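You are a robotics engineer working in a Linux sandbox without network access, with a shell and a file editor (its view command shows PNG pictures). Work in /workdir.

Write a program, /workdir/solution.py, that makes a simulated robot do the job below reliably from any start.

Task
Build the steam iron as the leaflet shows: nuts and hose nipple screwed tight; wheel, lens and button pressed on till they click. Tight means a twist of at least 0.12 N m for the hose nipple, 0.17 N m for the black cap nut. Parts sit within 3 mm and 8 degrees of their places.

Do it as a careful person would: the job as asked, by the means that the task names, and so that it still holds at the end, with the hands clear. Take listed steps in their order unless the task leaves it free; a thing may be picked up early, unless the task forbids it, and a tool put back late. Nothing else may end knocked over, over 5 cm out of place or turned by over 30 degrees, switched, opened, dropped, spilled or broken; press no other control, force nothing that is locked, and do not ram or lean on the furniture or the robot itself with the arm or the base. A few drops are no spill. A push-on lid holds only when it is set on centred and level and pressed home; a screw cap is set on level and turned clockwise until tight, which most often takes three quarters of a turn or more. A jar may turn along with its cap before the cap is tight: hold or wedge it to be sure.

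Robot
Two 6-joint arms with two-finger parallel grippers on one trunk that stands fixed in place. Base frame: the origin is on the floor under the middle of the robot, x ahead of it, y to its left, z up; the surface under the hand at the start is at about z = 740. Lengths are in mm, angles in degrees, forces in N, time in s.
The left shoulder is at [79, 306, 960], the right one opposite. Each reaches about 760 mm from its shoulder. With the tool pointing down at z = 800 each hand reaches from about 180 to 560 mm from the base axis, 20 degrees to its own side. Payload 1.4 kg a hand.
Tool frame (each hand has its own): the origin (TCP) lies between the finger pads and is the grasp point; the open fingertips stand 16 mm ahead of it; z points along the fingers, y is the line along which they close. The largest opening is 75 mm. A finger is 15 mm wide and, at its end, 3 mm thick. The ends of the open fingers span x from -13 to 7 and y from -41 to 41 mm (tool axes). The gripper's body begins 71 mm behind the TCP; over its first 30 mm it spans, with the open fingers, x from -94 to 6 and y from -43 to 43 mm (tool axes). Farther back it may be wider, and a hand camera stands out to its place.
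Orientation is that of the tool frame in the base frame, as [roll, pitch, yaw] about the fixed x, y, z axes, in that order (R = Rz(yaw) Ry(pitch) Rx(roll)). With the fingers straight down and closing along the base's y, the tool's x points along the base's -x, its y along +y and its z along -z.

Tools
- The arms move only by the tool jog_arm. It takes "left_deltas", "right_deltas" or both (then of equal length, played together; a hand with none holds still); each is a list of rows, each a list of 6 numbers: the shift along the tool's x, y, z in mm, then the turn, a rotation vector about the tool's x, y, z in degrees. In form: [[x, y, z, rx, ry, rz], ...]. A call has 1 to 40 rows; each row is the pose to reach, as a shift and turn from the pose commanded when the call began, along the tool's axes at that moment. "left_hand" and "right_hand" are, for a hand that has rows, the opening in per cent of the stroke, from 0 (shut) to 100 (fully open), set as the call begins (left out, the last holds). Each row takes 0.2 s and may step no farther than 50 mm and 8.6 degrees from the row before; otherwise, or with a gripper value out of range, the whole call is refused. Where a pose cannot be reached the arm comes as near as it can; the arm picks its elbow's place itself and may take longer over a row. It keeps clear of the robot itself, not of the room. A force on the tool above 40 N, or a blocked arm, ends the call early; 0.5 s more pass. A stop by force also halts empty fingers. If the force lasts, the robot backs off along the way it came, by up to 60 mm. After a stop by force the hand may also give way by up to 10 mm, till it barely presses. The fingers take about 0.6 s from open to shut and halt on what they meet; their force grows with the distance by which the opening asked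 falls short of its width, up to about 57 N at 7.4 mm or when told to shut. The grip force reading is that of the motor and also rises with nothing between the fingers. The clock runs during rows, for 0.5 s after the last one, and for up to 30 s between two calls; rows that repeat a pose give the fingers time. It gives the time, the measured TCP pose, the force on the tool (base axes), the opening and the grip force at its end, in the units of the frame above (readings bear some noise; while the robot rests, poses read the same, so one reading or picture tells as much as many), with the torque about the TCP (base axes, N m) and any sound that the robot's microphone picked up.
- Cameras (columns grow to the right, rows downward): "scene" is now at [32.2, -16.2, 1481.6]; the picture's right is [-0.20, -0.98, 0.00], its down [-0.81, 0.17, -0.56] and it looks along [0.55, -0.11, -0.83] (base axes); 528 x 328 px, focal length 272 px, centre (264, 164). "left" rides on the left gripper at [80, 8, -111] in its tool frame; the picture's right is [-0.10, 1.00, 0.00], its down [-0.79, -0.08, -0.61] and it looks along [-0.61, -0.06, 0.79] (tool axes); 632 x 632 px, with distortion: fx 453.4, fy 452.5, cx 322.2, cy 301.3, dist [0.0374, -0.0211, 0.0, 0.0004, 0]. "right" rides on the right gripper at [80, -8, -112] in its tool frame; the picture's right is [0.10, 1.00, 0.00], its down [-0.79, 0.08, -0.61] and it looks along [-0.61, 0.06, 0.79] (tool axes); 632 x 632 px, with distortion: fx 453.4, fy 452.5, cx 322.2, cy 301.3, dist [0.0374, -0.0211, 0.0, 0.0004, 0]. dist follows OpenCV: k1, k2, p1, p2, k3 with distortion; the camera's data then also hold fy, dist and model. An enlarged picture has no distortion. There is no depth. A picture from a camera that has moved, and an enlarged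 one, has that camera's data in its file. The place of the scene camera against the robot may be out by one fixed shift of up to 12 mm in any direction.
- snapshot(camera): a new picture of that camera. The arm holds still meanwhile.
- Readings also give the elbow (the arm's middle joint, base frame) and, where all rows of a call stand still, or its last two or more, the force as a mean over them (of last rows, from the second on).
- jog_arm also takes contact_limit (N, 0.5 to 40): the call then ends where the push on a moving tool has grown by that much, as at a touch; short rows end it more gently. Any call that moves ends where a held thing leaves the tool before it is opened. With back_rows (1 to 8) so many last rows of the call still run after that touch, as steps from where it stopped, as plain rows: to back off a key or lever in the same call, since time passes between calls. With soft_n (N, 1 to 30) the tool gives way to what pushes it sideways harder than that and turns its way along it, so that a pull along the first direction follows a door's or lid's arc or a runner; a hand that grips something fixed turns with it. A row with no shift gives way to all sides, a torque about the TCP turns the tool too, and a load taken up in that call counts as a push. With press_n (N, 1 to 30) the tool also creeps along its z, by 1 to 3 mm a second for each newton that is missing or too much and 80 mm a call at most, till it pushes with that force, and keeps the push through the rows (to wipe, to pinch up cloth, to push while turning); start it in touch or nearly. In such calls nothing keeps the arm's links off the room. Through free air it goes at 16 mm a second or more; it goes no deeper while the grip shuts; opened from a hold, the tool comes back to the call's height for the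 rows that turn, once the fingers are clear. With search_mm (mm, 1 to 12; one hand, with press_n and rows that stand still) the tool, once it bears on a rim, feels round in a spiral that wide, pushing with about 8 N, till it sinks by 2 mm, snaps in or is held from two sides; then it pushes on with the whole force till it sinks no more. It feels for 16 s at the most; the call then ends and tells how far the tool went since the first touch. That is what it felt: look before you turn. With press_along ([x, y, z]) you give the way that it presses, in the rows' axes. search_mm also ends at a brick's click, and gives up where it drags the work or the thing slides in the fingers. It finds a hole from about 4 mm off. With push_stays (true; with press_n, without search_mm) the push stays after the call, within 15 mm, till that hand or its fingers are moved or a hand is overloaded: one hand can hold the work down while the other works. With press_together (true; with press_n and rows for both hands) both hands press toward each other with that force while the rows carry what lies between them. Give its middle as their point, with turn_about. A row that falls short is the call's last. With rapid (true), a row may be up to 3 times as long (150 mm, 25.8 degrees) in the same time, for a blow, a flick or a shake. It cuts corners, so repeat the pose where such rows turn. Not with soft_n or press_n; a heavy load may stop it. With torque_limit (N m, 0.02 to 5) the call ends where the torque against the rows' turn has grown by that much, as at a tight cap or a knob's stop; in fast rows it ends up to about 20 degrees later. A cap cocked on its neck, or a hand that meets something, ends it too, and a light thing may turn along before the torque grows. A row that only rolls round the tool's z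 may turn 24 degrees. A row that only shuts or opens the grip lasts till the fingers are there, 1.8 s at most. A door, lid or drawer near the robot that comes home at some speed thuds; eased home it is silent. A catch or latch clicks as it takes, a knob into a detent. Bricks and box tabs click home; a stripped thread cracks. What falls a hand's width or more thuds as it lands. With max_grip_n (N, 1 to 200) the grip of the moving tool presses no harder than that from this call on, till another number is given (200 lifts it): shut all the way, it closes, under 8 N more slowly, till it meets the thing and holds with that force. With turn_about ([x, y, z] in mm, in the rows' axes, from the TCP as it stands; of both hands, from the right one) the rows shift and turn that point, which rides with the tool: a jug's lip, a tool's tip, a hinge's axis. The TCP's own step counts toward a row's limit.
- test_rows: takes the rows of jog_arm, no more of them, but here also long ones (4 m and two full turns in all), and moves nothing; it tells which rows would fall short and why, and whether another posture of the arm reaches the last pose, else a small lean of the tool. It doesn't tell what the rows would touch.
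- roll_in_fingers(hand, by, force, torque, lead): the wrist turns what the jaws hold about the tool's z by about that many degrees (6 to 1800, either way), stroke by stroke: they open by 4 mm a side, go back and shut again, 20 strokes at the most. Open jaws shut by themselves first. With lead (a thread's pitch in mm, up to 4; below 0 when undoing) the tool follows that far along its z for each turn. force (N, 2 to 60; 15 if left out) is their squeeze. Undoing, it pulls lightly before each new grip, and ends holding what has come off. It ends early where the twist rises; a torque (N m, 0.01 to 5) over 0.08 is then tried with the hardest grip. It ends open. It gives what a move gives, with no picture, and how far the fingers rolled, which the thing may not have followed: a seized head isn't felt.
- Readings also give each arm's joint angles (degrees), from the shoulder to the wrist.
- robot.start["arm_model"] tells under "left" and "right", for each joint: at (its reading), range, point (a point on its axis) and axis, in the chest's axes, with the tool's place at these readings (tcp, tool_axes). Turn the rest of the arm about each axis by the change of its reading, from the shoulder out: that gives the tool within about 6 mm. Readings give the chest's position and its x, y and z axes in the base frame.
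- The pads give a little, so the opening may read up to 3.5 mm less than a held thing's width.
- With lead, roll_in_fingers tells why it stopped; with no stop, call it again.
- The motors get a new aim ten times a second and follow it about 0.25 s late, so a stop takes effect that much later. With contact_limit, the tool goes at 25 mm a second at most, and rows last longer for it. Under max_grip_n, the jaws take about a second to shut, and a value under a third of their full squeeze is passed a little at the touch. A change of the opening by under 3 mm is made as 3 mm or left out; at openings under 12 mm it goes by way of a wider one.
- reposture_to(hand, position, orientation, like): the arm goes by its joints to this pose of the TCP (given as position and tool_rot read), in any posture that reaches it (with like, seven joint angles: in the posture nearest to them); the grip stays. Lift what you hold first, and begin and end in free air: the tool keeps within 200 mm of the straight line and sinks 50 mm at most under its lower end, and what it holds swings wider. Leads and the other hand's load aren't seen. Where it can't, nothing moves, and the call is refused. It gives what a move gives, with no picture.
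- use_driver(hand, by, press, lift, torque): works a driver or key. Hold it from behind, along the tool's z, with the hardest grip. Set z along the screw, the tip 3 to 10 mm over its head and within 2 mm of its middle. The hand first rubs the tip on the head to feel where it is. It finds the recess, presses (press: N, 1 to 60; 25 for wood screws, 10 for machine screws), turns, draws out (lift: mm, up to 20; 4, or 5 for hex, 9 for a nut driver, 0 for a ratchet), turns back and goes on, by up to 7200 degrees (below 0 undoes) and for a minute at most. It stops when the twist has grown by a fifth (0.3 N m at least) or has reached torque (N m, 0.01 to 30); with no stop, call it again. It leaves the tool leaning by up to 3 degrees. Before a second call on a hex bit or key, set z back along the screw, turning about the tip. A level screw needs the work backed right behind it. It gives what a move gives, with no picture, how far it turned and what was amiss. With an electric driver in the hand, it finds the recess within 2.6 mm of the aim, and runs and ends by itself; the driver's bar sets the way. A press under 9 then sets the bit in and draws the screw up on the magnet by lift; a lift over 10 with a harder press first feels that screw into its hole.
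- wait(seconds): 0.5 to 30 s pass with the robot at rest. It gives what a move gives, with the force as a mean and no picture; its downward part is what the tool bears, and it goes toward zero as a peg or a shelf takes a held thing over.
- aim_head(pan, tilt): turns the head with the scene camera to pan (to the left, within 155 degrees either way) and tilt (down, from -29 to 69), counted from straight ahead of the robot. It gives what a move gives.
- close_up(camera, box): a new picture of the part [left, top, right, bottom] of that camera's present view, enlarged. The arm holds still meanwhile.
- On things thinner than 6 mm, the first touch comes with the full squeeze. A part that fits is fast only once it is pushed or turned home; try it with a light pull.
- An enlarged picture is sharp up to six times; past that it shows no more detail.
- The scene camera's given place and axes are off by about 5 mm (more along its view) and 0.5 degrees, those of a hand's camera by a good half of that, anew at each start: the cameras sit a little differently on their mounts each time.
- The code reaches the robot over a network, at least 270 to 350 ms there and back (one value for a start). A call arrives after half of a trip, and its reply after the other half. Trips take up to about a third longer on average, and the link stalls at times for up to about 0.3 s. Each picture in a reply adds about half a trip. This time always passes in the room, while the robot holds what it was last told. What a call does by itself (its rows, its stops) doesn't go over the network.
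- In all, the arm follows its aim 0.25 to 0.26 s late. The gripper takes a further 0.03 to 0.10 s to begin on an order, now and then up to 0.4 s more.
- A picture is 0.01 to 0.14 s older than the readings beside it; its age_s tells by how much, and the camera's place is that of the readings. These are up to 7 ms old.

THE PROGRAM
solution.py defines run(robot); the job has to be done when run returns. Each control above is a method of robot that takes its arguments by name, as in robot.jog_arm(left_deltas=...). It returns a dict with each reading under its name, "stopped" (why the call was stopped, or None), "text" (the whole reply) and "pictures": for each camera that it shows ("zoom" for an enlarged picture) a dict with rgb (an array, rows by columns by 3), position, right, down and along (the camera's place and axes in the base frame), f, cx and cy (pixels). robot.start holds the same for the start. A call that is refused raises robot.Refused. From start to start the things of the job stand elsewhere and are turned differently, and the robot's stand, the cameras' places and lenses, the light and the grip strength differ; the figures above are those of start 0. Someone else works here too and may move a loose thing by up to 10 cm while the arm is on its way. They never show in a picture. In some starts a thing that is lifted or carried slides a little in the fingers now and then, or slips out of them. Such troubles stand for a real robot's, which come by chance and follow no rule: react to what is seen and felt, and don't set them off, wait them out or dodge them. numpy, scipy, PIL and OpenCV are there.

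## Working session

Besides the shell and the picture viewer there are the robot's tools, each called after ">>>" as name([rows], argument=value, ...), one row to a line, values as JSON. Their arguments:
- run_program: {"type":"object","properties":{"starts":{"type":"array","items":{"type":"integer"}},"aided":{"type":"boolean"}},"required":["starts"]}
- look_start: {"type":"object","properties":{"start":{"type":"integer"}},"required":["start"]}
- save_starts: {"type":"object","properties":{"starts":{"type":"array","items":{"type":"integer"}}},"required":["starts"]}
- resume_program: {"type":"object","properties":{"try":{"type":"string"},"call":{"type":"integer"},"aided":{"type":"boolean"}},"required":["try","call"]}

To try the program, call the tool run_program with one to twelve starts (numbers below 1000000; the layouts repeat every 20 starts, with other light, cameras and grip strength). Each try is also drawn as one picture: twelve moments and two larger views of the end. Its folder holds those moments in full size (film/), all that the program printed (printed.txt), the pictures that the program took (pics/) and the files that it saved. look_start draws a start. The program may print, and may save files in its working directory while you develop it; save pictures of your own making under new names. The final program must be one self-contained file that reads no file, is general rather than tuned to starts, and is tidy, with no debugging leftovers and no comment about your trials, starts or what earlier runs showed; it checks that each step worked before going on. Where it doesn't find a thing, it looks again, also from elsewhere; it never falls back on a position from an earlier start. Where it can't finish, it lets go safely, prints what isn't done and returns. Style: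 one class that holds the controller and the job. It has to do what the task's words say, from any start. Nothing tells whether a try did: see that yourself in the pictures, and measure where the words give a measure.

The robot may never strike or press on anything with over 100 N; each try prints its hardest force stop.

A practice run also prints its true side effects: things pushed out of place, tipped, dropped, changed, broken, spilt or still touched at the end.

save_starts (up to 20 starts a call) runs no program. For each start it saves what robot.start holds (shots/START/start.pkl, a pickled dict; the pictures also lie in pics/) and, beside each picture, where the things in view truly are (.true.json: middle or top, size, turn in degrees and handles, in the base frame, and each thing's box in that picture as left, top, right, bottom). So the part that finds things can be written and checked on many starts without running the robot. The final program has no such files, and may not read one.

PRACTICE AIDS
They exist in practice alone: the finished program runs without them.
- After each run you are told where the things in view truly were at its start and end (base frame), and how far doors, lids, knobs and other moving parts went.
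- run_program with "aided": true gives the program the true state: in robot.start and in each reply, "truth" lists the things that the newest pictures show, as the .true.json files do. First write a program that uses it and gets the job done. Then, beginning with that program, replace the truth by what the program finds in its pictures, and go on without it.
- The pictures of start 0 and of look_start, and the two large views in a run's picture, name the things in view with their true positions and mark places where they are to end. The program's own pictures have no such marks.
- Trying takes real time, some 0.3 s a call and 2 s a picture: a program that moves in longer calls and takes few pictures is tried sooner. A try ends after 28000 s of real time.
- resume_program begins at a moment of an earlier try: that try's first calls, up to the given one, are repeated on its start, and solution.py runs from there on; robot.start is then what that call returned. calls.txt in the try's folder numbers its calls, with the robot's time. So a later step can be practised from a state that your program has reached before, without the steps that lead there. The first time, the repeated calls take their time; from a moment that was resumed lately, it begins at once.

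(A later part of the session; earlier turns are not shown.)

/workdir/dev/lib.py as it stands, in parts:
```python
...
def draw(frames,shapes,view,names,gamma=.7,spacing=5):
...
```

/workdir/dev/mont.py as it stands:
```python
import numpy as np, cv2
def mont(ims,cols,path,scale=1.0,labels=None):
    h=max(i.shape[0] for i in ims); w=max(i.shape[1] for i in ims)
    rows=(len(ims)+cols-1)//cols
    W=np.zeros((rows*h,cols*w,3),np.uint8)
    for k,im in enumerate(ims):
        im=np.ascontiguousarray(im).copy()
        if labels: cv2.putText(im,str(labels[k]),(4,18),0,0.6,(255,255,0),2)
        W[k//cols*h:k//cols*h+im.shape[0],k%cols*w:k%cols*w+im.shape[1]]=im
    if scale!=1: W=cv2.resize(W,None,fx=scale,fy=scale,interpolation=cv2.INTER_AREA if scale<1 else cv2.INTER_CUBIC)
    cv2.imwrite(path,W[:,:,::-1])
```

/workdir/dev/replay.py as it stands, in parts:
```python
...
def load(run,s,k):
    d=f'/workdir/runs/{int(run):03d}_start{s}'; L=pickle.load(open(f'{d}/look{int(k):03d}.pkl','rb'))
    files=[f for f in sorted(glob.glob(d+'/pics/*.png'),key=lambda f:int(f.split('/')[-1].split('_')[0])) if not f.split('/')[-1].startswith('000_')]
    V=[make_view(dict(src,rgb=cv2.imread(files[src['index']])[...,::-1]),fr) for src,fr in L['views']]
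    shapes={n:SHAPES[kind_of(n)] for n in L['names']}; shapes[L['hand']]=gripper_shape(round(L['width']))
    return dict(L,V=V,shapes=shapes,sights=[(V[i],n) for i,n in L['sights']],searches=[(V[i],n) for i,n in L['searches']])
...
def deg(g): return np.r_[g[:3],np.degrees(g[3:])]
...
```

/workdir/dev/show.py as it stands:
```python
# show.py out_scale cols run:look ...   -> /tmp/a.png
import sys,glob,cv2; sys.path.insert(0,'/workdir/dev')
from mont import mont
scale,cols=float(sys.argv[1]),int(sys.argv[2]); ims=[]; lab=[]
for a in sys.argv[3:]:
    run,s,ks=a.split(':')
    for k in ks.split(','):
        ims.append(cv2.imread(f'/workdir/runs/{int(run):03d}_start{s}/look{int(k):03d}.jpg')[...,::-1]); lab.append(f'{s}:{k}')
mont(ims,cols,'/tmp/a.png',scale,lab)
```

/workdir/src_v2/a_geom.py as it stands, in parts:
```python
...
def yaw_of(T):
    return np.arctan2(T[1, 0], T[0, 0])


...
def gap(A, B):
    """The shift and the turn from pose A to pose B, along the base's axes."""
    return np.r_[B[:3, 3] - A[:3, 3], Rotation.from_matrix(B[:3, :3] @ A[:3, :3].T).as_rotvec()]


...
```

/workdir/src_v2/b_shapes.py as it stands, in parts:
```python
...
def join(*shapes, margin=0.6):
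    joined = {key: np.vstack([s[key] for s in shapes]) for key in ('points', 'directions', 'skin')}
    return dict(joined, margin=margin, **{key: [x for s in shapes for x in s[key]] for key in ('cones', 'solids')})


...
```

```bash
cd /workdir && for s in 7; do grep -v 'survey [a-hj-z]\|drive\|load moved' runs/016_start$s/log.txt | cut -c1-230 | awk '/look 56/{f=1} f' | head -70; done; python3 dev/show.py 0.7 1 16:7:44,45,53
```

```text
 630.0 c336   look 56 0.8s [0.81] right hand moved [ 0.2   0.03  0.27  0.21 -0.09 -0.14] cove0:0.78/656 whee0:0.75/60 lens0:0.68/25 butt0:0.68/26 cove1:0.81/616 sole2:0.27/41 cove2:0.78/240
 630.0 c336 entered cover -3.42 [-0.71  0.51 14.61  0.51 -0.76 -0.32]
 652.4 c338    text jog_arm the right tool went since the first touch: [0.2, -1.1, -2.9]
 660.7 c343   look 57 0.7s [0.41] right hand moved [-0.34 -0.96  0.54  0.3  -0.36  0.27] cove0:0.14/637 whee0:0.79/62 lens0:0.63/26 butt0:0.64/21 cove1:0.09/595 sole2:0.15/24 cove2:0.41/236
 660.7 c343   look 58 1.1s [0.5] right hand moved [-0.36  0.09  0.35  0.28  0.01  0.03] cove0:0.18/717 whee0:0.79/63 lens0:0.66/26 butt0:0.55/23 cove1:0.16/566 sole2:0.23/28 elem2:0.66/14 cove2:0.50/237
 660.7 c343 entered cover -26.86 [  2.4    7.28  32.91  -1.12 -10.39   3.12]
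 678.4 c353   look 59 1.0s [0.3] right hand moved [ 2.14  0.53 -0.47 -0.25 -0.04  0.15] cove0:0.18/721 whee0:0.76/63 lens0:0.63/26 butt0:0.59/13 cove1:0.21/529 sole2:0.23/27 elem2:0.31/9 cove2:0.30/338 plat2:0.57/32
 678.4 c353   look 60 0.9s [0.32] right hand moved [ 2.42  0.56 -1.11 -0.17 -0.04  0.16] cove0:0.18/720 whee0:0.76/63 lens0:0.66/26 butt0:0.82/15 cove1:0.23/528 sole2:0.24/27 elem2:0.31/9 cove2:0.32/338 plat2:0.57/32
 678.4 c353 SETBACK 6 the cover is not seen where it was
 691.1 c364 survey iron [(0.44, [380.0, 66.0], -132), (0.44, [380.0, 66.0], -132), (0.27, [382.0, 65.0], 49), (0.21, [349.0, 35.0], 42), (0.17, [408.0, 96.0], -135)]
 706.1 c366   look 61 0.4s [0.   0.17] right hand moved [-0.06 -0.39 -1.87 -0.58 -0.01 -0.1 ] sole0:0.62/14 cove0:0.17/707 whee0:0.74/56 lens0:0.70/23 butt0:0.69/23
 706.1 c366   look 62 0.6s [0.45 0.32] right hand moved [ 0.21 -0.23 -0.75 -0.69 -0.01 -0.08] sole0:0.45/41 cove0:0.32/583 whee0:0.74/56 lens0:0.66/23 butt0:0.69/23
 706.1 c366 SETBACK 6 the soleplate or the cover is not seen where it was
 716.3 c377 survey iron [(0.44, [380.0, 66.0], -132), (0.44, [380.0, 66.0], -132), (0.27, [382.0, 65.0], 49), (0.22, [348.0, 33.0], 42), (0.16, [410.0, 95.0], -136)]
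 734.1 c379   look 63 0.1s [0.15] right hand moved [0. 0. 0. 0. 0. 0.] cove0:0.15/724
 734.1 c379   look 64 0.3s [0.76] right hand moved [0. 0. 0. 0. 0. 0.] cove0:0.76/662
 745.2 c385   look 65 0.2s [0.82] right hand moved [ 1.42 -0.45  0.39  0.74 -0.52 -0.01] cove0:0.82/404
 745.2 c385 way cover 6 3.27 right 7 0
 750.7 c387   look 66 0.3s [0.81] right hand moved [ 0.85 -0.51  0.27  0.44 -0.69 -0.01] cove0:0.81/378
 765.6 c393   look 67 0.3s [0.68 0.77] right hand moved [ 0.07 -0.78 -1.55 -0.85 -0.11 -0.11] sole0:0.68/22 cove0:0.77/480 whee0:0.75/59 lens0:0.77/24 butt0:0.78/24
 790.1 c407   look 68 0.9s [0.77] right hand moved [-1.92  1.04 -0.39 -0.52  0.74 -0.71] cove0:0.77/480 whee0:0.77/59 nut 0:0.72/37 nut 0:0.71/41 lens0:0.77/24 butt0:0.75/24 cove1:0.77/580 whee1:0.77/71 sole2:0.74/60 elem2:0.17/36
 790.1 c407 hover cover 4.59
 803.4 c415   look 69 0.8s [0.78] right hand moved [-1.87 -0.61  1.21 -0.14 -0.03 -0.54] cove0:0.78/480 whee0:0.80/58 nut 0:0.67/35 nut 0:0.71/40 lens0:0.72/24 butt0:0.70/24 cove1:0.77/580 whee1:0.78/99 sole2:0.67/34 elem2:0.59/10
 803.4 c415 hover cover 1.90
 816.9 c423   look 70 0.8s [0.76] right hand moved [-1.7  -0.6   0.75 -0.07  0.01 -0.23] cove0:0.76/480 whee0:0.76/57 nut 0:0.74/35 nut 0:0.75/39 lens0:0.72/23 butt0:0.74/23 cove1:0.76/579 whee1:0.78/98 lens1:0.72/36 butt1:0.71/11
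 816.9 c423 hover cover 2.20
 830.2 c431   look 71 1.7s [0.77] right hand moved [-1.21 -0.01  1.38 -0.23 -0.   -0.29] cove0:0.77/479 whee0:0.78/54 nut 0:0.71/34 nut 0:0.75/39 lens0:0.76/23 butt0:0.73/23 cove1:0.76/582 whee1:0.79/92 lens1:0.72/37 butt1:0.76/24
 830.2 c431 hover cover 1.27
 837.2 c436   look 72 0.8s [0.77] right hand moved [ 0.08  0.57  0.55  0.12 -0.1   0.07] cove0:0.77/479 whee0:0.75/57 nut 0:0.74/35 nut 0:0.76/39 lens0:0.68/23 butt0:0.74/23 cove1:0.76/583 whee1:0.78/98 lens1:0.74/37 butt1:0.68/14
 837.2 c436 hover cover 0.80
 842.6 c440   look 73 0.9s [0.78] right hand moved [-0.17 -0.25  0.32 -0.14 -0.05  0.02] cove0:0.78/472 whee0:0.79/51 nut 0:0.71/34 nut 0:0.75/39 lens0:0.76/23 butt0:0.78/23 cove1:0.78/561 whee1:0.78/87 lens1:0.74/37 butt1:0.82/19
 842.6 c440 entered cover -8.01 [ 0.9   1.79 18.4  -0.94  0.95  0.5 ]
 848.6 c445   look 74 1.0s [0.79] right hand moved [-0.13 -0.3  -0.16 -0.22 -0.06 -0.12] cove0:0.79/472 whee0:0.77/48 nut 0:0.74/35 nut 0:0.73/39 lens0:0.69/23 butt0:0.74/23 cove1:0.78/559 whee1:0.79/80 lens1:0.81/27 sole2:0.76/36
 848.6 c445 hover cover 1.04
 861.6 c453   look 75 0.8s [0.79] right hand moved [-1.46 -2.54  0.05  0.32 -0.25 -0.1 ] cove0:0.79/472 whee0:0.79/47 nut 0:0.69/34 nut 0:0.77/39 lens0:0.76/23 butt0:0.73/23 cove1:0.79/559 whee1:0.81/77 lens1:0.80/26 sole2:0.68/45
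 861.6 c453 hover cover 6.02
 875.0 c461   look 76 0.9s [0.79] right hand moved [-1.09 -0.92  0.93 -0.04 -0.06 -0.02] cove0:0.79/472 whee0:0.78/27 nut 0:0.71/34 nut 0:0.72/38 lens0:0.75/23 butt0:0.77/23 cove1:0.77/557 whee1:0.80/44 lens1:0.76/37 butt1:0.77/36
 875.0 c461 hover cover 6.96
 888.6 c469   look 77 0.9s [0.79] right hand moved [-0.25 -0.68  0.41  0.14  0.19 -0.11] cove0:0.78/470 whee0:0.81/15 nut 0:0.73/33 nut 0:0.74/38 lens0:0.73/23 butt0:0.72/23 cove1:0.79/543 whee1:0.86/24 lens1:0.76/37 butt1:0.75/36
 888.6 c469 hover cover 4.69
 894.2 c473   look 78 0.8s [0.78] right hand moved [ 1.4  -0.16  0.24 -0.12 -0.01  0.3 ] cove0:0.78/487 nut 0:0.71/34 nut 0:0.75/39 lens0:0.74/23 butt0:0.74/23 cove1:0.78/521 lens1:0.81/37 butt1:0.73/37 sole2:0.76/44 elem2:0.16/9 
 894.2 c473 entered cover -9.37 [ 8.53  4.16 19.95 -1.25  0.29  0.61]
 910.3 c483   look 79 0.7s [0.77] right hand moved [ 0.97 -0.64 -0.33 -0.24 -0.06  0.03] cove0:0.77/493 nut 0:0.74/34 nut 0:0.77/39 lens0:0.67/20 butt0:0.73/23 cove1:0.77/504 lens1:0.79/31 butt1:0.75/36 sole2:0.79/43 cove2:0.43/32
 910.3 c483 hover cover 2.65
 923.6 c491   look 80 0.7s [0.78] right hand moved [ 0.   -0.15 -0.08  0.04 -0.03 -0.  ] cove0:0.77/497 nut 0:0.74/34 nut 0:0.73/39 lens0:0.70/19 butt0:0.74/23 cove1:0.78/502 lens1:0.75/29 butt1:0.77/36 sole2:0.83/41 cove2:0.41/33
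 923.6 c491 hover cover 1.28
 936.7 c499   look 81 0.7s [0.79] right hand moved [-0.15 -0.01 -0.05  0.01 -0.08  0.06] cove0:0.77/497 nut 0:0.71/34 nut 0:0.71/39 lens0:0.65/19 butt0:0.73/23 cove1:0.79/502 lens1:0.78/29 butt1:0.73/36 sole2:0.83/41 cove2:0.41/32
 936.7 c499 hover cover 1.39
 949.9 c507   look 82 0.7s [0.78] right hand moved [ 0.05  0.05 -0.29  0.03 -0.04  0.03] cove0:0.77/497 nut 0:0.71/34 nut 0:0.70/39 lens0:0.65/19 butt0:0.73/23 cove1:0.78/501 lens1:0.78/29 butt1:0.73/36 sole2:0.83/41 elem2:0.51/9 
 949.9 c507 hover cover 1.54
 955.4 c511   look 83 0.8s [0.76] right hand moved [ 0.18  0.08  0.15  0.18 -0.08  0.03] cove0:0.75/513 nut 0:0.71/34 nut 0:0.69/30 butt0:0.74/23 cove1:0.76/469 butt1:0.73/36 sole2:0.83/42 elem2:0.54/9 cove2:0.43/311 plat2:0.51/36
 955.4 c511 entered cover -8.07 [ 2.77  2.19 18.96 -0.77  0.56 -0.19]
 977.3 c513    text jog_arm the right tool went since the first touch: [0.4, -0.6, -1.3]
 985.0 c518   look 84 0.6s [0.34] right hand moved [ 1.    1.37 -0.68 -0.54 -0.43  0.09] cove0:0.11/503 nut 0:0.23/35 nut 0:0.24/25 cove1:0.12/484 sole2:0.86/29 elem2:0.46/11 cove2:0.34/281 plat2:0.39/27
 985.0 c518   look 85 0.7s [0.36] right hand moved [ 0.77  1.49 -1.36 -0.48 -0.28 -0.13] cove0:0.12/493 nut 0:0.24/35 nut 0:0.13/33 butt0:0.40/11 cove1:0.13/505 sole2:0.86/30 elem2:0.50/10 cove2:0.36/274 plat2:0.37/28
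 985.0 c518 SETBACK 6 the cover is not seen where it was
 998.1 c529 survey iron [(0.38, [379.0, 76.0], -125), (0.38, [379.0, 76.0], -125), (0.19, [348.0, 43.0], 52), (0.23, [371.0, 74.0], 55), (0.17, [409.0, 104.0], -133)]
1013.7 c531   look 86 0.3s [0.4  0.25] right hand moved [ 12.57 -28.83 -11.74   2.07   1.41  -1.57] sole0:0.40/20 cove0:0.25/582 whee0:0.13/33 nut 0:0.67/14 butt0:0.62/22
1013.7 c531   look 87 0.4s [0.37 0.32] right hand moved [ 15.51 -22.06 -12.83   2.02   1.55  -1.22] sole0:0.37/24 cove0:0.32/590 whee0:0.11/37 nut 0:0.67/13 butt0:0.62/22
1013.7 c531 SETBACK 6 the soleplate or the cover is not seen where it was
1024.2 c542 survey iron [(0.38, [379.0, 76.0], -125), (0.38, [379.0, 76.0], -125), (0.19, [348.0, 44.0], 52), (0.22, [371.0, 74.0], 55), (0.17, [408.0, 104.0], -133)]
1041.6 c544   look 88 0.1s [0.26] right hand moved [0. 0. 0. 0. 0. 0.] cove0:0.26/579
1041.6 c544   look 89 0.2s [0.35] right hand moved [0. 0. 0. 0. 0. 0.] cove0:0.35/592
1054.0 c551   look 90 0.3s [0.78] right hand moved [-0.94  1.02  4.37 -0.22 -1.76 -0.04] cove0:0.78/311
1054.0 c551 way cover 6 3.47 right 7 0
1059.8 c553   look 91 0.2s [0.77] right hand moved [ 0.99 -0.34 -0.47 -0.33 -0.5  -0.05] cove0:0.77/344
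1075.0 c559   look 92 0.4s [0.8  0.79] right hand moved [ 8.19 -4.99 -0.54 -1.32 -0.23 -0.64] sole0:0.80/17 cove0:0.79/479 nut 0:0.72/33
1090.2 c569   look 93 0.9s [0.77] right hand moved [-4.45  1.9  -0.52 -0.48 -0.39 -0.84] cove0:0.77/479 whee0:0.82/49 nut 0:0.68/34 nut 0:0.77/39 lens0:0.73/23 butt0:0.77/23 cove1:0.77/573 whee1:0.76/83 lens1:0.79/37 butt1:0.77/37
1090.2 c569 hover cover 8.26
1103.7 c577   look 94 0.8s [0.77] right hand moved [-3.16 -4.38  0.77  0.21 -0.32 -0.57] cove0:0.77/478 whee0:0.81/37 nut 0:0.69/35 nut 0:0.70/39 lens0:0.68/23 butt0:0.76/23 cove1:0.76/574 whee1:0.77/62 lens1:0.77/37 butt1:0.76/27
```

View /tmp/a.png

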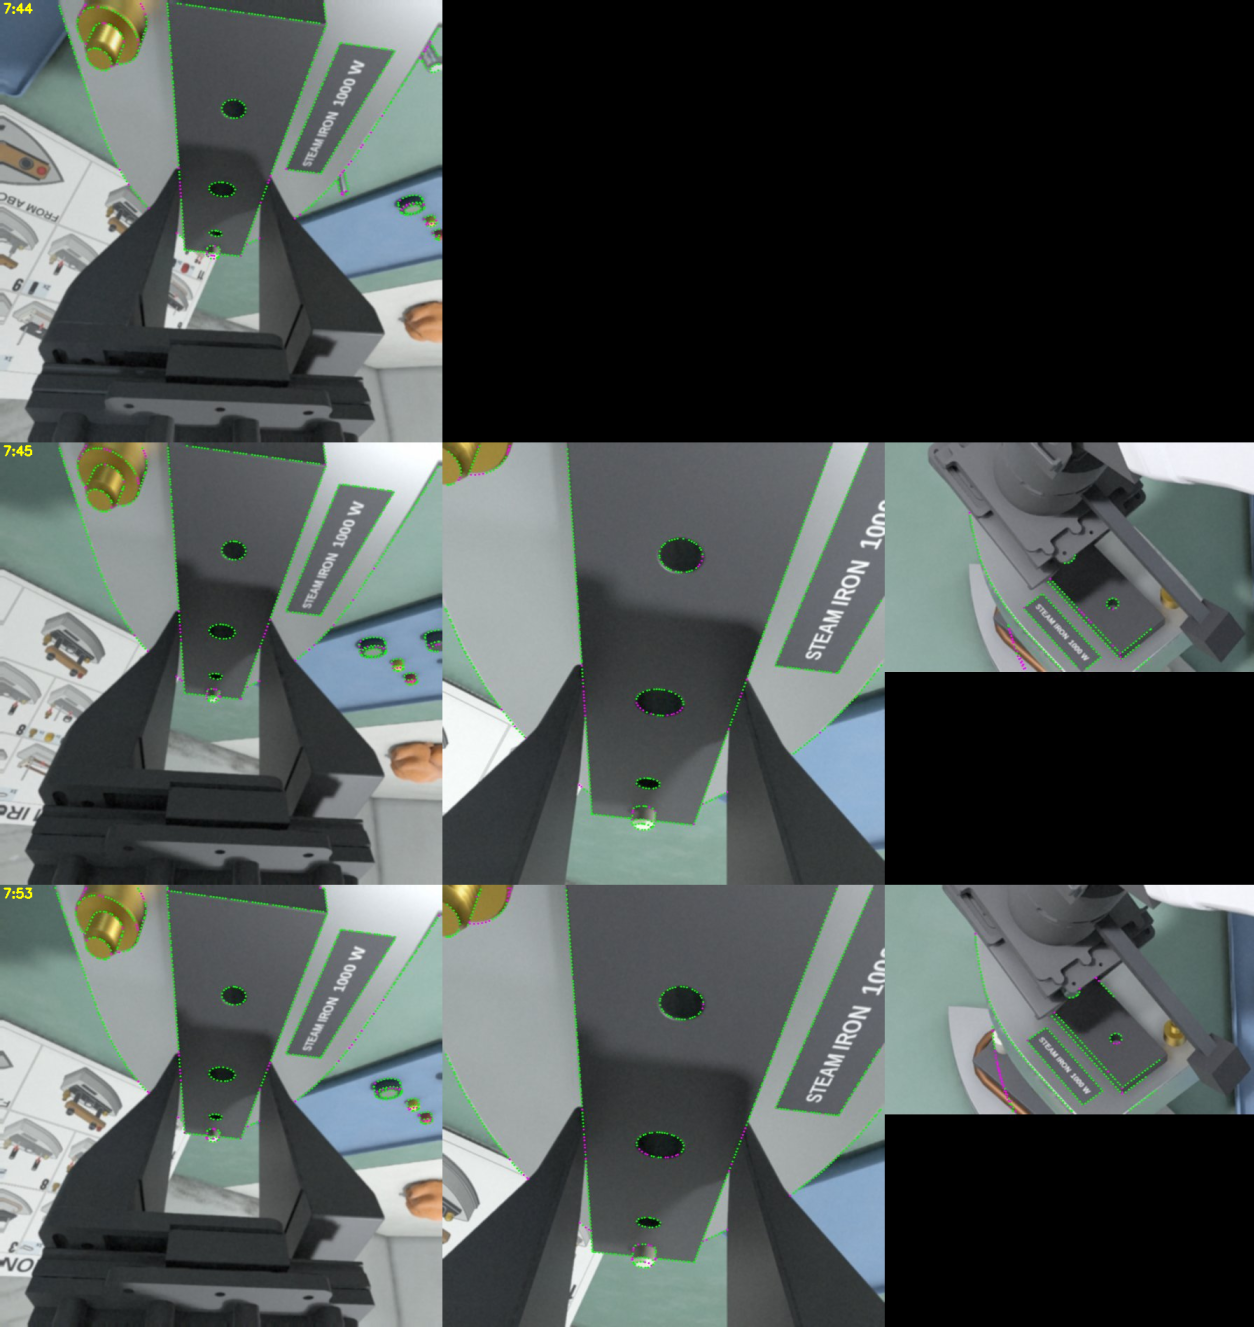

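```bash
cd /workdir && for s in 7; do grep -v 'survey [a-hj-z]\|drive\|load moved' runs/016_start$s/log.txt | cut -c1-250 | awk '/look 44/{exit} 1' | head -120; done
```

```text
  13.7 c16 survey iron [(0.78, [527.0, 73.0], -97), (0.28, [600.0, -233.0], -92), (0.23, [528.0, 71.0], 104), (0.21, [519.0, 25.0], 80)]
  13.7 c16 station cost 309.94 40.32
  13.7 c16 station [526.52  72.8 ] -97.10 -> [373.02  58.84] -135.70 edge 278.56 72.16
  13.7 c16 shift 4.48 left 54 30
  43.9 c18   look 1 0.5s [0.74] left hand moved [ 8.28 -2.66  0.98  2.4  -1.62 -3.04] sole0:0.74/337 cove0:0.78/33
  47.5 c20   look 2 0.1s [0.72] left hand moved [ 0.43 -0.21  0.16  0.06 -0.16  0.02] sole0:0.72/411
  78.2 c35   look 3 1.7s [0.73] left hand moved [-0.11  1.92 -0.07  0.3  -0.01 -0.15] sole0:0.73/404 cove0:0.64/57 hand0:0.83/84 post0:0.75/39 post0:0.78/32 nipp0:0.58/51 wash0:0.57/23 wash0:0.57/25
  78.2 c35 way element 0 5.32 left 16 0
  85.0 c37   look 4 1.2s [0.74] left hand moved [ 1.4   1.92 -5.2  -0.66  0.34 -0.43] plat0:0.58/143 elem0:0.74/333 whee0:0.68/69 fuse0:0.80/20
  99.8 c43   look 5 0.2s [0.82 0.71] left hand moved [ 0.57 -3.16  3.39 -0.11 -0.7   0.04] sole0:0.82/111 elem0:0.71/354 post0:0.78/46 post0:0.81/35 wash0:0.75/12
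 110.4 c50   look 6 0.5s [0.73 0.74] left hand moved [-0.25 -0.16 -0.53 -0.04 -0.03 -0.19] sole0:0.73/398 elem0:0.74/338 sole1:0.70/445 elem1:0.66/585 sole2:0.43/167 elem2:0.36/92
 110.4 c50 hover element 1.19
 121.1 c57   look 7 0.4s [0.75 0.75] left hand moved [ 0.03  0.28 -0.19  0.01  0.06  0.05] sole0:0.75/396 elem0:0.75/339 sole1:0.70/448 elem1:0.66/585 sole2:0.42/167 elem2:0.36/91
 121.1 c57 hover element 0.43
 125.8 c61   look 8 0.6s [0.76 0.66] left hand moved [ 0.21 -0.02  0.64  0.07 -0.26  0.03] sole0:0.76/435 elem0:0.65/318 sole1:0.71/440 elem1:0.66/547 sole2:0.51/169 elem2:0.34/86
 125.8 c61 entered element 6.59 [ 0.5  -0.28  3.31  0.23 -0.53  0.  ]
 125.8 c61 seated element 2.41 False
 133.4 c67   look 9 0.8s [0.79 0.73] left hand moved [-0.06  0.17  0.13  0.04  0.24  0.22] sole0:0.84/194 post0:0.78/45 post0:0.81/37 wash0:0.72/18 elem0:0.73/188 sole1:0.84/342 elem1:0.72/322 sole2:0.80/261 elem2:0.67/186
 133.4 c67 check element 0 0.46 [-0.22  1.15] False
 133.4 c67    truth [382.0, 65.0, 811.0] -137.00 element [13.4  1.2] z[12.0, 37.0] t0 y-137.0
 133.4 c67 way plate 1 2.93 left 21 0
 147.0 c70   look 10 0.3s [0.65] left hand moved [-0.41  1.9  -0.12  0.53 -0.04 -0.28] plat0:0.65/320 spac0:0.70/23 spac0:0.47/15 lens0:0.79/62 butt0:0.76/77
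 160.4 c75    text jog_arm heard: thud | stopped in row 18 (left hand): the held thing left the tool; the commanded pose is now the measured one
 161.5 c76 SETBACK 1 the left arm was stopped: stopped in row 18 (left hand): the held thing left the tool; the commanded pose is now the measured one
 170.4 c89 survey iron [(0.44, [381.0, 57.0], -138), (0.44, [381.0, 57.0], -138), (0.22, [600.0, -233.0], -91), (0.24, [381.0, 57.0], 42), (0.44, [381.0, 57.0], -138)]
 170.4 c89 way plate 1 4.52 left 0 0
 188.8 c92   look 11 1.1s [0.56] left hand moved [ 0.57 -1.39 -4.42  0.49 -0.55  0.24] sole0:0.40/90 elem0:0.12/65 plat0:0.56/196
 192.0 c94   look 12 0.9s [0.55] left hand moved [-0.83  0.08 -0.17  0.22 -0.53 -0.15] sole0:0.44/109 elem0:0.11/68 plat0:0.55/203
 192.0 c94   look 13 0.6s [0.56] left hand moved [-0.95  0.08 -0.03  0.36 -0.5  -0.11] sole0:0.43/110 elem0:0.10/68 plat0:0.56/202
 203.3 c99   look 14 0.3s [0.83 0.77] left hand moved [ 3.38  2.07  3.   -0.24 -0.22 -0.34] sole0:0.86/214 elem0:0.79/135 plat0:0.77/277 hand0:0.83/18 post0:0.83/41 post0:0.73/40 wash0:0.64/23
 208.0 c104   look 15 0.7s [0.83 0.82] left hand moved [-0.55 -0.28 -0.3   0.04  0.08  0.07] sole0:0.87/193 elem0:0.78/128 plat0:0.77/277 hand0:0.79/18 post0:0.80/34 post0:0.75/39 wash0:0.57/22 sole1:0.86/100 elem1:0.70/49 plat1:0.82/493 sole2:0.82/1
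 208.0 c104 hover plate 1.23
 221.2 c112   look 16 0.7s [0.83 0.82] left hand moved [ 0.15 -0.24 -0.08 -0.03 -0.04  0.03] sole0:0.86/197 elem0:0.78/130 plat0:0.79/277 hand0:0.76/24 post0:0.80/35 post0:0.70/39 wash0:0.53/23 wash0:0.69/9 sole1:0.86/104 elem1:0.72/50 plat1:0.82/493
 221.2 c112 hover plate 0.34
 226.5 c116   look 17 0.7s [0.81 0.82] left hand moved [-0.06 -0.2  -0.02 -0.03 -0.06 -0.02] sole0:0.84/215 elem0:0.75/124 plat0:0.76/265 post0:0.79/31 post0:0.75/41 wash0:0.52/16 sole1:0.83/133 elem1:0.64/49 plat1:0.82/470 sole2:0.82/175 elem2:0.76/
 226.5 c116 entered plate 12.41 [-0.1   0.85 -0.45  0.21 -0.07  0.11]
 233.7 c117 seated plate 40.79 False
 238.9 c123   look 18 0.9s [0.8  0.78] left hand moved [ 0.17  0.37  0.46  0.06  0.15 -0.2 ] sole0:0.81/276 elem0:0.74/195 hand0:0.72/35 post0:0.77/31 post0:0.70/30 wash0:0.61/19 wash0:0.63/13 plat0:0.74/169 sole1:0.82/456 elem1:0.77/329 plat1:0.78/2
 238.9 c123 check plate 1 0.76 [ 0.51 -0.77] False
 238.9 c123    truth [382.0, 65.0, 811.0] -137.00 element [14.1  0.5] z[12.0, 37.0] t0 y-137.0 | plate [12.8 -1. ] z[23.0, 31.0] t0 y-137.0
 238.9 c123 way fuse 2 0.71 left 0 19
 248.2 c125   look 19 0.2s [0.81] left hand moved [ 0.34  0.33 -1.28  0.12 -0.11 -0.02] whee0:0.81/218 fuse0:0.81/87
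 259.3 c130   look 20 0.5s [0.76 0.6 ] left hand moved [ 1.85 -0.09  1.13 -0.32 -0.09 -0.34] sole0:0.78/279 elem0:0.77/204 cove0:0.66/232 hand0:0.57/43 post0:0.81/16 post0:0.72/11 fuse0:0.60/65 wash0:0.65/10 plat0:0.72/216
 265.7 c135   look 21 1.5s [0.74 0.72] left hand moved [ 0.88  0.26  0.84  0.25 -0.17 -0.08] sole0:0.74/446 elem0:0.67/207 fuse0:0.60/65 plat0:0.74/254 sole1:0.67/252 elem1:0.73/155 fuse1:0.72/178 plat1:0.75/419 sole2:0.79/222 elem2:0.81/177 fuse2:0.
 265.7 c135 hover fuse 0.63
 271.2 c139   look 22 1.0s [0.74 0.71] left hand moved [ 0.54  0.44  0.63 -0.15 -0.15  0.02] sole0:0.73/479 elem0:0.69/206 fuse0:0.57/43 plat0:0.75/239 sole1:0.64/235 elem1:0.64/173 fuse1:0.71/116 plat1:0.76/391 sole2:0.80/225 elem2:0.79/190 plat2:0.
 271.2 c139 entered fuse 3.07 [-0.16  0.3   6.93  0.06 -0.22  0.15]
 278.1 c141 seated fuse 0.67 False
 283.9 c147   look 23 1.2s [0.77 0.78] left hand moved [-0.46  0.5  -0.56  0.11  0.24  0.08] sole0:0.78/312 elem0:0.75/191 cove0:0.68/189 post0:0.73/35 post0:0.65/25 plat0:0.70/215 fuse0:0.78/40 sole1:0.78/447 elem1:0.75/296 plat1:0.77/565 fuse1:0.77
 283.9 c147 check fuse 2 0.66 [-0.01 -0.52] False
 283.9 c147    truth [382.0, 65.0, 811.0] -137.00 element [14.1  0.5] z[12.0, 37.0] t0 y-137.0 | plate [12.8 -1. ] z[23.0, 31.0] t0 y-137.0 | fuse [-12.7  -0.4] z[23.0, 44.0] t0 y-146.0
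 283.9 c147 way thermostat 3 6.50 left 6 23
 294.1 c149   look 24 0.1s [0.71] left hand moved [ 0.06  0.57 -1.38 -0.36  0.17  0.02] ther0:0.71/147
 306.5 c154   look 25 1.0s [0.63 0.73] left hand moved [ 0.29  1.08  1.47  0.11 -0.28 -0.14] sole0:0.63/93 cove0:0.64/156 hand0:0.82/84 ther0:0.73/129 post0:0.77/44 post0:0.78/20 nipp0:0.45/48 wash0:0.69/20 wash0:0.71/21
 316.9 c161   look 26 1.6s [0.74 0.74] left hand moved [ 0.01  0.08  0.46  0.24  0.04 -0.09] sole0:0.67/327 elem0:0.58/299 cove0:0.63/128 hand0:0.71/31 ther0:0.70/134 post0:0.69/42 post0:0.80/12 nipp0:0.50/37 wash0:0.66/12 plat0:0.60/300 fuse0:0.61/5
 316.9 c161 hover thermostat 2.26
 324.1 c166   look 27 2.3s [0.74 0.75] left hand moved [ 0.18 -0.39  0.33 -0.1   0.    0.01] sole0:0.68/316 elem0:0.58/301 cove0:0.62/127 hand0:0.78/29 ther0:0.68/133 post0:0.70/42 post0:0.75/12 nipp0:0.44/40 wash0:0.62/13 plat0:0.62/307 fuse0:0.56/5
 324.1 c166 hover thermostat 0.19
 329.9 c170   look 28 2.3s [0.73 0.75] left hand moved [ 0.01 -0.3   0.96 -0.22 -0.17  0.06] sole0:0.67/353 elem0:0.66/331 cove0:0.63/106 hand0:0.71/29 ther0:0.63/85 post0:0.73/41 post0:0.87/10 nipp0:0.46/39 wash0:0.72/10 wash0:0.49/10 plat0:0.68/289
 329.9 c170 entered thermostat 7.04 [ 0.68 -0.31  2.93 -0.3  -0.22  0.04]
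 329.9 c170 seated thermostat 0.96 False
 338.4 c176   look 29 1.3s [0.72 0.68] left hand moved [-0.57 -0.01 -1.85  0.29  0.41  0.06] sole0:0.65/156 cove0:0.67/212 hand0:0.78/82 post0:0.78/45 post0:0.82/17 nipp0:0.47/46 wash0:0.68/14 wash0:0.71/19 cove1:0.75/303 hand1:0.78/221 post1:0.80/12
 338.4 c176 check thermostat 3 1.80 [0.69 0.64] False
 338.4 c176    truth [382.0, 65.0, 811.0] -137.00 element [14.1  0.5] z[12.0, 37.0] t0 y-137.0 | plate [12.7  0.4] z[23.0, 31.0] t0 y-137.0 | thermostat [12.7  0.4] z[23.0, 68.0] t0 y81.0 | fuse [-13.5   0.2] z[23.0, 44.0] t0 y-146.0
 338.4 c176 way spacer 4 0.48 left 1 2
 349.4 c178   look 30 0.2s [0.79] left hand moved [ 0.28  1.56  0.58 -0.13 -0.11  0.05] nut 0:0.28/55 spac0:0.79/43 spac0:0.84/52 butt0:0.66/80
 363.4 c184   look 31 0.4s [0.8  0.64] left hand moved [ 0.79 -0.73  2.23  0.33 -0.24  0.23] sole0:0.85/114 elem0:0.82/106 whee0:0.79/71 nut 0:0.75/37 spac0:0.64/35 plat0:0.74/142 fuse0:0.83/35 ther0:0.78/54
 367.8 c189   look 32 1.3s [0.82 0.75] left hand moved [ 0.2   0.33 -0.73  0.2   0.18 -0.17] sole0:0.84/120 elem0:0.84/105 whee0:0.81/74 nut 0:0.74/16 spac0:0.52/35 plat0:0.72/136 fuse0:0.82/37 ther0:0.76/58 sole1:0.86/160 elem1:0.83/105 spac1:0.75/8
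 367.8 c189 hover spacer 0.95
 379.1 c196   look 33 1.3s [0.82 0.72] left hand moved [-0.13 -0.27  0.64 -0.27 -0.   -0.1 ] sole0:0.84/119 elem0:0.81/106 whee0:0.80/74 spac0:0.58/34 lens0:0.81/13 butt0:0.62/10 plat0:0.70/139 fuse0:0.81/36 ther0:0.78/58 sole1:0.86/157 elem1:0.83/10
 379.1 c196 hover spacer 0.53
 384.1 c200   look 34 0.8s [0.81 0.79] left hand moved [ 0.14  0.35 -0.03 -0.08  0.07  0.03] sole0:0.86/117 elem0:0.84/111 whee0:0.77/29 spac0:0.66/34 plat0:0.75/146 fuse0:0.79/39 ther0:0.79/62 sole1:0.86/156 elem1:0.83/123 spac1:0.79/77 plat1:0.76/1
 384.1 c200 entered spacer 15.23 [ 0.02  0.73 -3.24  0.04  0.27  0.07]
 392.1 c201 seated spacer -0.61 False
 397.7 c207   look 35 0.8s [0.81 0.87] left hand moved [ 0.02  0.1  -0.33  0.06 -0.01  0.  ] sole0:0.84/139 elem0:0.83/109 whee0:0.78/52 nut 0:0.69/36 plat0:0.67/134 fuse0:0.80/35 ther0:0.77/54 spac0:0.66/25 sole1:0.84/279 elem1:0.84/196 plat1:0.78/2
 397.7 c207 check spacer 4 0.46 [0.74 0.5 ] False
 397.7 c207    truth [382.0, 65.0, 811.0] -137.00 element [14.1  0.5] z[12.0, 37.0] t0 y-137.0 | plate [12.7  0.4] z[23.0, 31.0] t0 y-137.0 | thermostat [12.7  0.4] z[23.0, 68.0] t0 y81.0 | fuse [-13.5   0.2] z[23.0, 44.0] t0 y-146.0 | spacer [-34.7 
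 397.7 c207 way spacer 5 0.48 left 1 2
 406.9 c209   look 36 0.1s [0.77] left hand moved [ 0.24 -0.15 -0.53  0.14  0.07  0.05] nut 0:0.26/29 spac0:0.77/43 butt0:0.76/71
 423.3 c215   look 37 0.9s [0.83 0.6 ] left hand moved [-0.3  -0.5   1.81 -0.01 -0.23 -0.12] sole0:0.85/121 elem0:0.82/155 hand0:0.68/18 post0:0.80/43 post0:0.81/31 spac0:0.60/37 plat0:0.81/134 fuse0:0.82/40 ther0:0.81/54 spac0:0.89/10
 428.1 c220   look 38 0.7s [0.84 0.75] left hand moved [ 0.56  0.06  0.69 -0.2   0.01 -0.02] sole0:0.88/120 elem0:0.85/151 post0:0.80/46 post0:0.83/20 spac0:0.62/36 plat0:0.82/139 fuse0:0.81/42 ther0:0.82/57 spac0:0.88/10 sole1:0.85/174 elem1:0.78/25
 428.1 c220 hover spacer 0.86
 432.8 c224   look 39 0.7s [0.83 0.75] left hand moved [-0.11  0.32 -0.15 -0.04  0.04  0.04] sole0:0.86/121 elem0:0.84/151 post0:0.78/45 post0:0.83/22 spac0:0.63/36 plat0:0.80/138 fuse0:0.81/42 ther0:0.80/56 spac0:0.88/10 sole1:0.85/178 elem1:0.78/25
 432.8 c224 hover spacer 0.54
 437.9 c228   look 40 0.8s [0.84 0.77] left hand moved [-0.08  0.13  0.22  0.02  0.03 -0.05] sole0:0.88/121 elem0:0.83/154 post0:0.79/49 post0:0.84/10 spac0:0.64/36 plat0:0.82/144 fuse0:0.79/45 ther0:0.82/60 sole1:0.84/178 elem1:0.76/257 spac1:0.77/8
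 437.9 c228 entered spacer 12.63 [ 0.64  0.02 -0.63  0.05  0.03 -0.14]
 445.9 c229 seated spacer 0.33 False
 451.2 c235   look 41 0.7s [0.83 0.87] left hand moved [ 0.14 -0.13 -0.24  0.15 -0.   -0.  ] sole0:0.87/135 elem0:0.85/155 post0:0.78/43 post0:0.81/26 plat0:0.78/128 fuse0:0.82/40 ther0:0.80/54 spac0:0.88/11 spac0:0.75/25 sole1:0.86/295 elem1:0.80/33
 451.2 c235 check spacer 5 0.80 [-0.52 -0.38] False
 451.2 c235    truth [382.0, 65.0, 811.0] -137.00 element [14.1  0.5] z[12.0, 37.0] t0 y-137.0 | plate [12.7  0.4] z[23.0, 31.0] t0 y-137.0 | thermostat [12.7  0.4] z[23.0, 68.0] t0 y81.0 | fuse [-13.5   0.2] z[23.0, 44.0] t0 y-146.0 | spacer [59.5 -
 451.2 c235 way cover 6 5.95 right 23 0
 469.3 c238   look 42 0.8s [0.78] right hand moved [ 6.71 -0.46  1.42  0.03 -2.32 -0.51] sole0:0.72/126 elem0:0.73/105 cove0:0.78/285 hand0:0.79/150 post0:0.72/51 plat0:0.79/58 ther0:0.75/17 spac0:0.62/17
 473.5 c240   look 43 0.5s [0.79] right hand moved [-0.01 -0.05  0.3  -0.12  0.04  0.08] sole0:0.77/107 elem0:0.68/90 cove0:0.79/427 hand0:0.70/141 post0:0.78/26 plat0:0.73/34 spac0:0.59/24
```

```bash
cd /workdir && cat dev/lib.py | head -40; cat > /tmp/t1.py <<'E'
import sys; sys.path.insert(0,'/workdir/dev')
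from replay import *
for k in (41,42,43,44,45,46,47,48):
    L=load(16,7,k); f0,f1=L['frames'],L['fitted']
    print(k,' | '.join('%s %s sd %s'%(n[:5],deg(gap(f0[n][1],f1[n][1])).round(2),deg(np.sqrt(np.diag(L['free'][n]))).round(2)) for n in ('head','soleplate',L['hand']) if n in L['free']))
    print('    sole',f1['soleplate'][1][:3,3],np.degrees(yaw_of(f1['soleplate'][1])),'head',f1['head'][1][:3,3])
E
cd dev && python3 /tmp/t1.py
```

```text
import sys,glob,pickle,json,time
sys.path.insert(0,'/workdir/dev')
for f in sorted(glob.glob('/workdir/src/[a-g]_*.py')): exec(compile(open(f).read(),f,'exec'),globals())
from mont import mont
np.set_printoptions(precision=2,suppress=True,linewidth=200)
def cam_pose(p):
    U,_,V=np.linalg.svd(np.c_[p['right'],p['down'],p['along']]); return pose(p['position'],U@V)
def read_pose(r,h): return pose(r[h+'_position'],Rotation.from_euler('xyz',r[h+'_tool_rot'],degrees=True).as_matrix())
def undist(p):
    if 'dist' not in p: return p
    K=np.array([[p['f'],0,p['cx']-.5],[0,p['fy'],p['cy']-.5],[0,0,1]]); q=dict(p); q['rgb']=cv2.undistort(p['rgb'],K,np.array(p['dist'])); del q['dist']; return q
def draw(frames,shapes,view,names,gamma=.7,spacing=5):
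    im=(255*(np.clip(view['image'],0,255)/255)**gamma).astype('u1')
    for n in names:
        e=model_edges(frames,shapes,view,n,spacing)
        if not len(e[0]): continue
        uv,nr,_,_=edge_geometry(frames,view,n,*e); o,c=edge_candidates(view,uv,nr,3); ok=((np.abs(o)<1.5)*c).max(1)>0.05
        for (u,v),k in zip(uv,ok): cv2.circle(im,(int(round(u*16)),int(round(v*16))),14,(0,255,0) if k else (255,0,255),-1,cv2.LINE_AA,4)
    return im
41 head [ 0.19 -0.12 -0.26  0.01  0.01  0.01] sd [1.01 1.06 0.84 0.08 0.08 0.09] | solep [-0.18  0.06  0.01 -0.   -0.   -0.01] sd [0.68 0.68 0.05 0.01 0.02 0.31] | left [ 0.14 -0.13 -0.24  0.15 -0.   -0.  ] sd [0.47 0.48 0.37 0.12 0.12 0.12]
    sole [383.    59.53 740.  ] -138.26017743072325 head [  34.17   12.56 1475.48]
42 solep [ 0.26 -1.11 -0.01 -0.    0.   -0.09] sd [0.67 0.68 0.05 0.01 0.01 0.31] | right [ 6.71 -0.46  1.42  0.03 -2.32 -0.51] sd [17.73 13.86 15.78  2.63  1.66  2.47]
    sole [383.26  58.41 739.99] -138.35116903544468 head [  34.17   12.56 1475.48]
43 solep [ 0.33 -0.25  0.01 -0.    0.01 -0.16] sd [0.75 0.76 0.05 0.01 0.01 0.35] | right [-0.01 -0.05  0.3  -0.12  0.04  0.08] sd [0.65 0.71 0.47 0.12 0.12 0.14]
    sole [383.59  58.16 740.  ] -138.50875244614315 head [  34.17   12.56 1475.48]
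44 solep [ 0.11 -0.09 -0.   -0.    0.    0.01] sd [0.73 0.77 0.05 0.01 0.01 0.36] | right [ 1.69 -2.14 -0.23 -1.2   0.15  0.32] sd [3.21 2.56 2.03 0.54 0.6  0.53]
    sole [383.7   58.07 740.  ] -138.50302187840612 head [  34.17   12.56 1475.48]
45 head [0.63 0.11 0.38 0.1  0.04 0.04] sd [0.99 1.06 0.76 0.08 0.08 0.08] | solep [ 2.09 -5.06  0.02 -0.   -0.   -0.25] sd [0.91 0.91 0.05 0.01 0.01 0.39] | right [-2.41  4.47 -2.08 -0.34 -0.4  -0.2 ] sd [1.17 1.26 0.87 0.2  0.28 0.2 ]
    sole [385.79  53.01 740.02] -138.75016778549934 head [  34.8    12.67 1475.86]
46 head [ 0.41  0.22 -0.42  0.09  0.03 -0.  ] sd [1.08 1.14 0.88 0.09 0.08 0.09] | solep [ 0.72 -2.85  0.01 -0.   -0.   -0.41] sd [1.02 0.84 0.05 0.01 0.01 0.47] | right [-0.2   1.1  -0.21 -0.15 -0.13  0.03] sd [0.64 0.6  0.72 0.17 0.18 0.15]
    sole [386.51  50.16 740.03] -139.1602931769056 head [  35.21   12.89 1475.44]
47 head [ 0.09  0.08 -0.46  0.05 -0.    0.02] sd [1.1  1.18 0.93 0.1  0.09 0.09] | solep [ 0.15 -1.39 -0.   -0.   -0.   -1.13] sd [1.09 0.79 0.05 0.01 0.01 0.49] | right [ 0.36  0.67  0.26  0.08 -0.03 -0.04] sd [0.57 0.54 0.71 0.15 0.17 0.14]
    sole [386.66  48.77 740.03] -140.28639772287463 head [  35.3    12.97 1474.98]
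48 head [ 0.06  0.2  -0.54 -0.02 -0.04  0.  ] sd [1.13 1.22 0.94 0.1  0.09 0.09] | solep [ 0.08 -0.12  0.   -0.   -0.   -0.68] sd [0.89 0.76 0.05 0.01 0.01 0.45] | right [-0.03  0.01 -0.04 -0.02  0.12  0.05] sd [0.54 0.51 0.7  0.15 0.16 0.14]
    sole [386.74  48.64 740.03] -140.9667607804382 head [  35.37   13.17 1474.44]
```

```bash
cd /workdir && cat > /tmp/t1.py <<'E'
import sys; sys.path.insert(0,'/workdir/dev')
from replay import *
L=load(16,7,45); ims=[]
for fr in (L['frames'],L['fitted']):
    v=L['V'][2]; names=[n for w,n in L['sights'] if w is v]; print(names)
    ims.append(draw(fr,L['shapes'],v,names))
    ims.append(draw(fr,{k:s for k,s in L['shapes'].items() if k=='soleplate'},v,['soleplate']))
mont(ims,2,'/tmp/a.png',1.3,['prior','prior sole only','fit','fit sole only'])
E
cd dev && python3 /tmp/t1.py
```

```text
['soleplate', 'element 0', 'cover 6', 'plate 1', 'fuse 2', 'thermostat 3', 'spacer 4', 'spacer 5']
['soleplate', 'element 0', 'cover 6', 'plate 1', 'fuse 2', 'thermostat 3', 'spacer 4', 'spacer 5']
```

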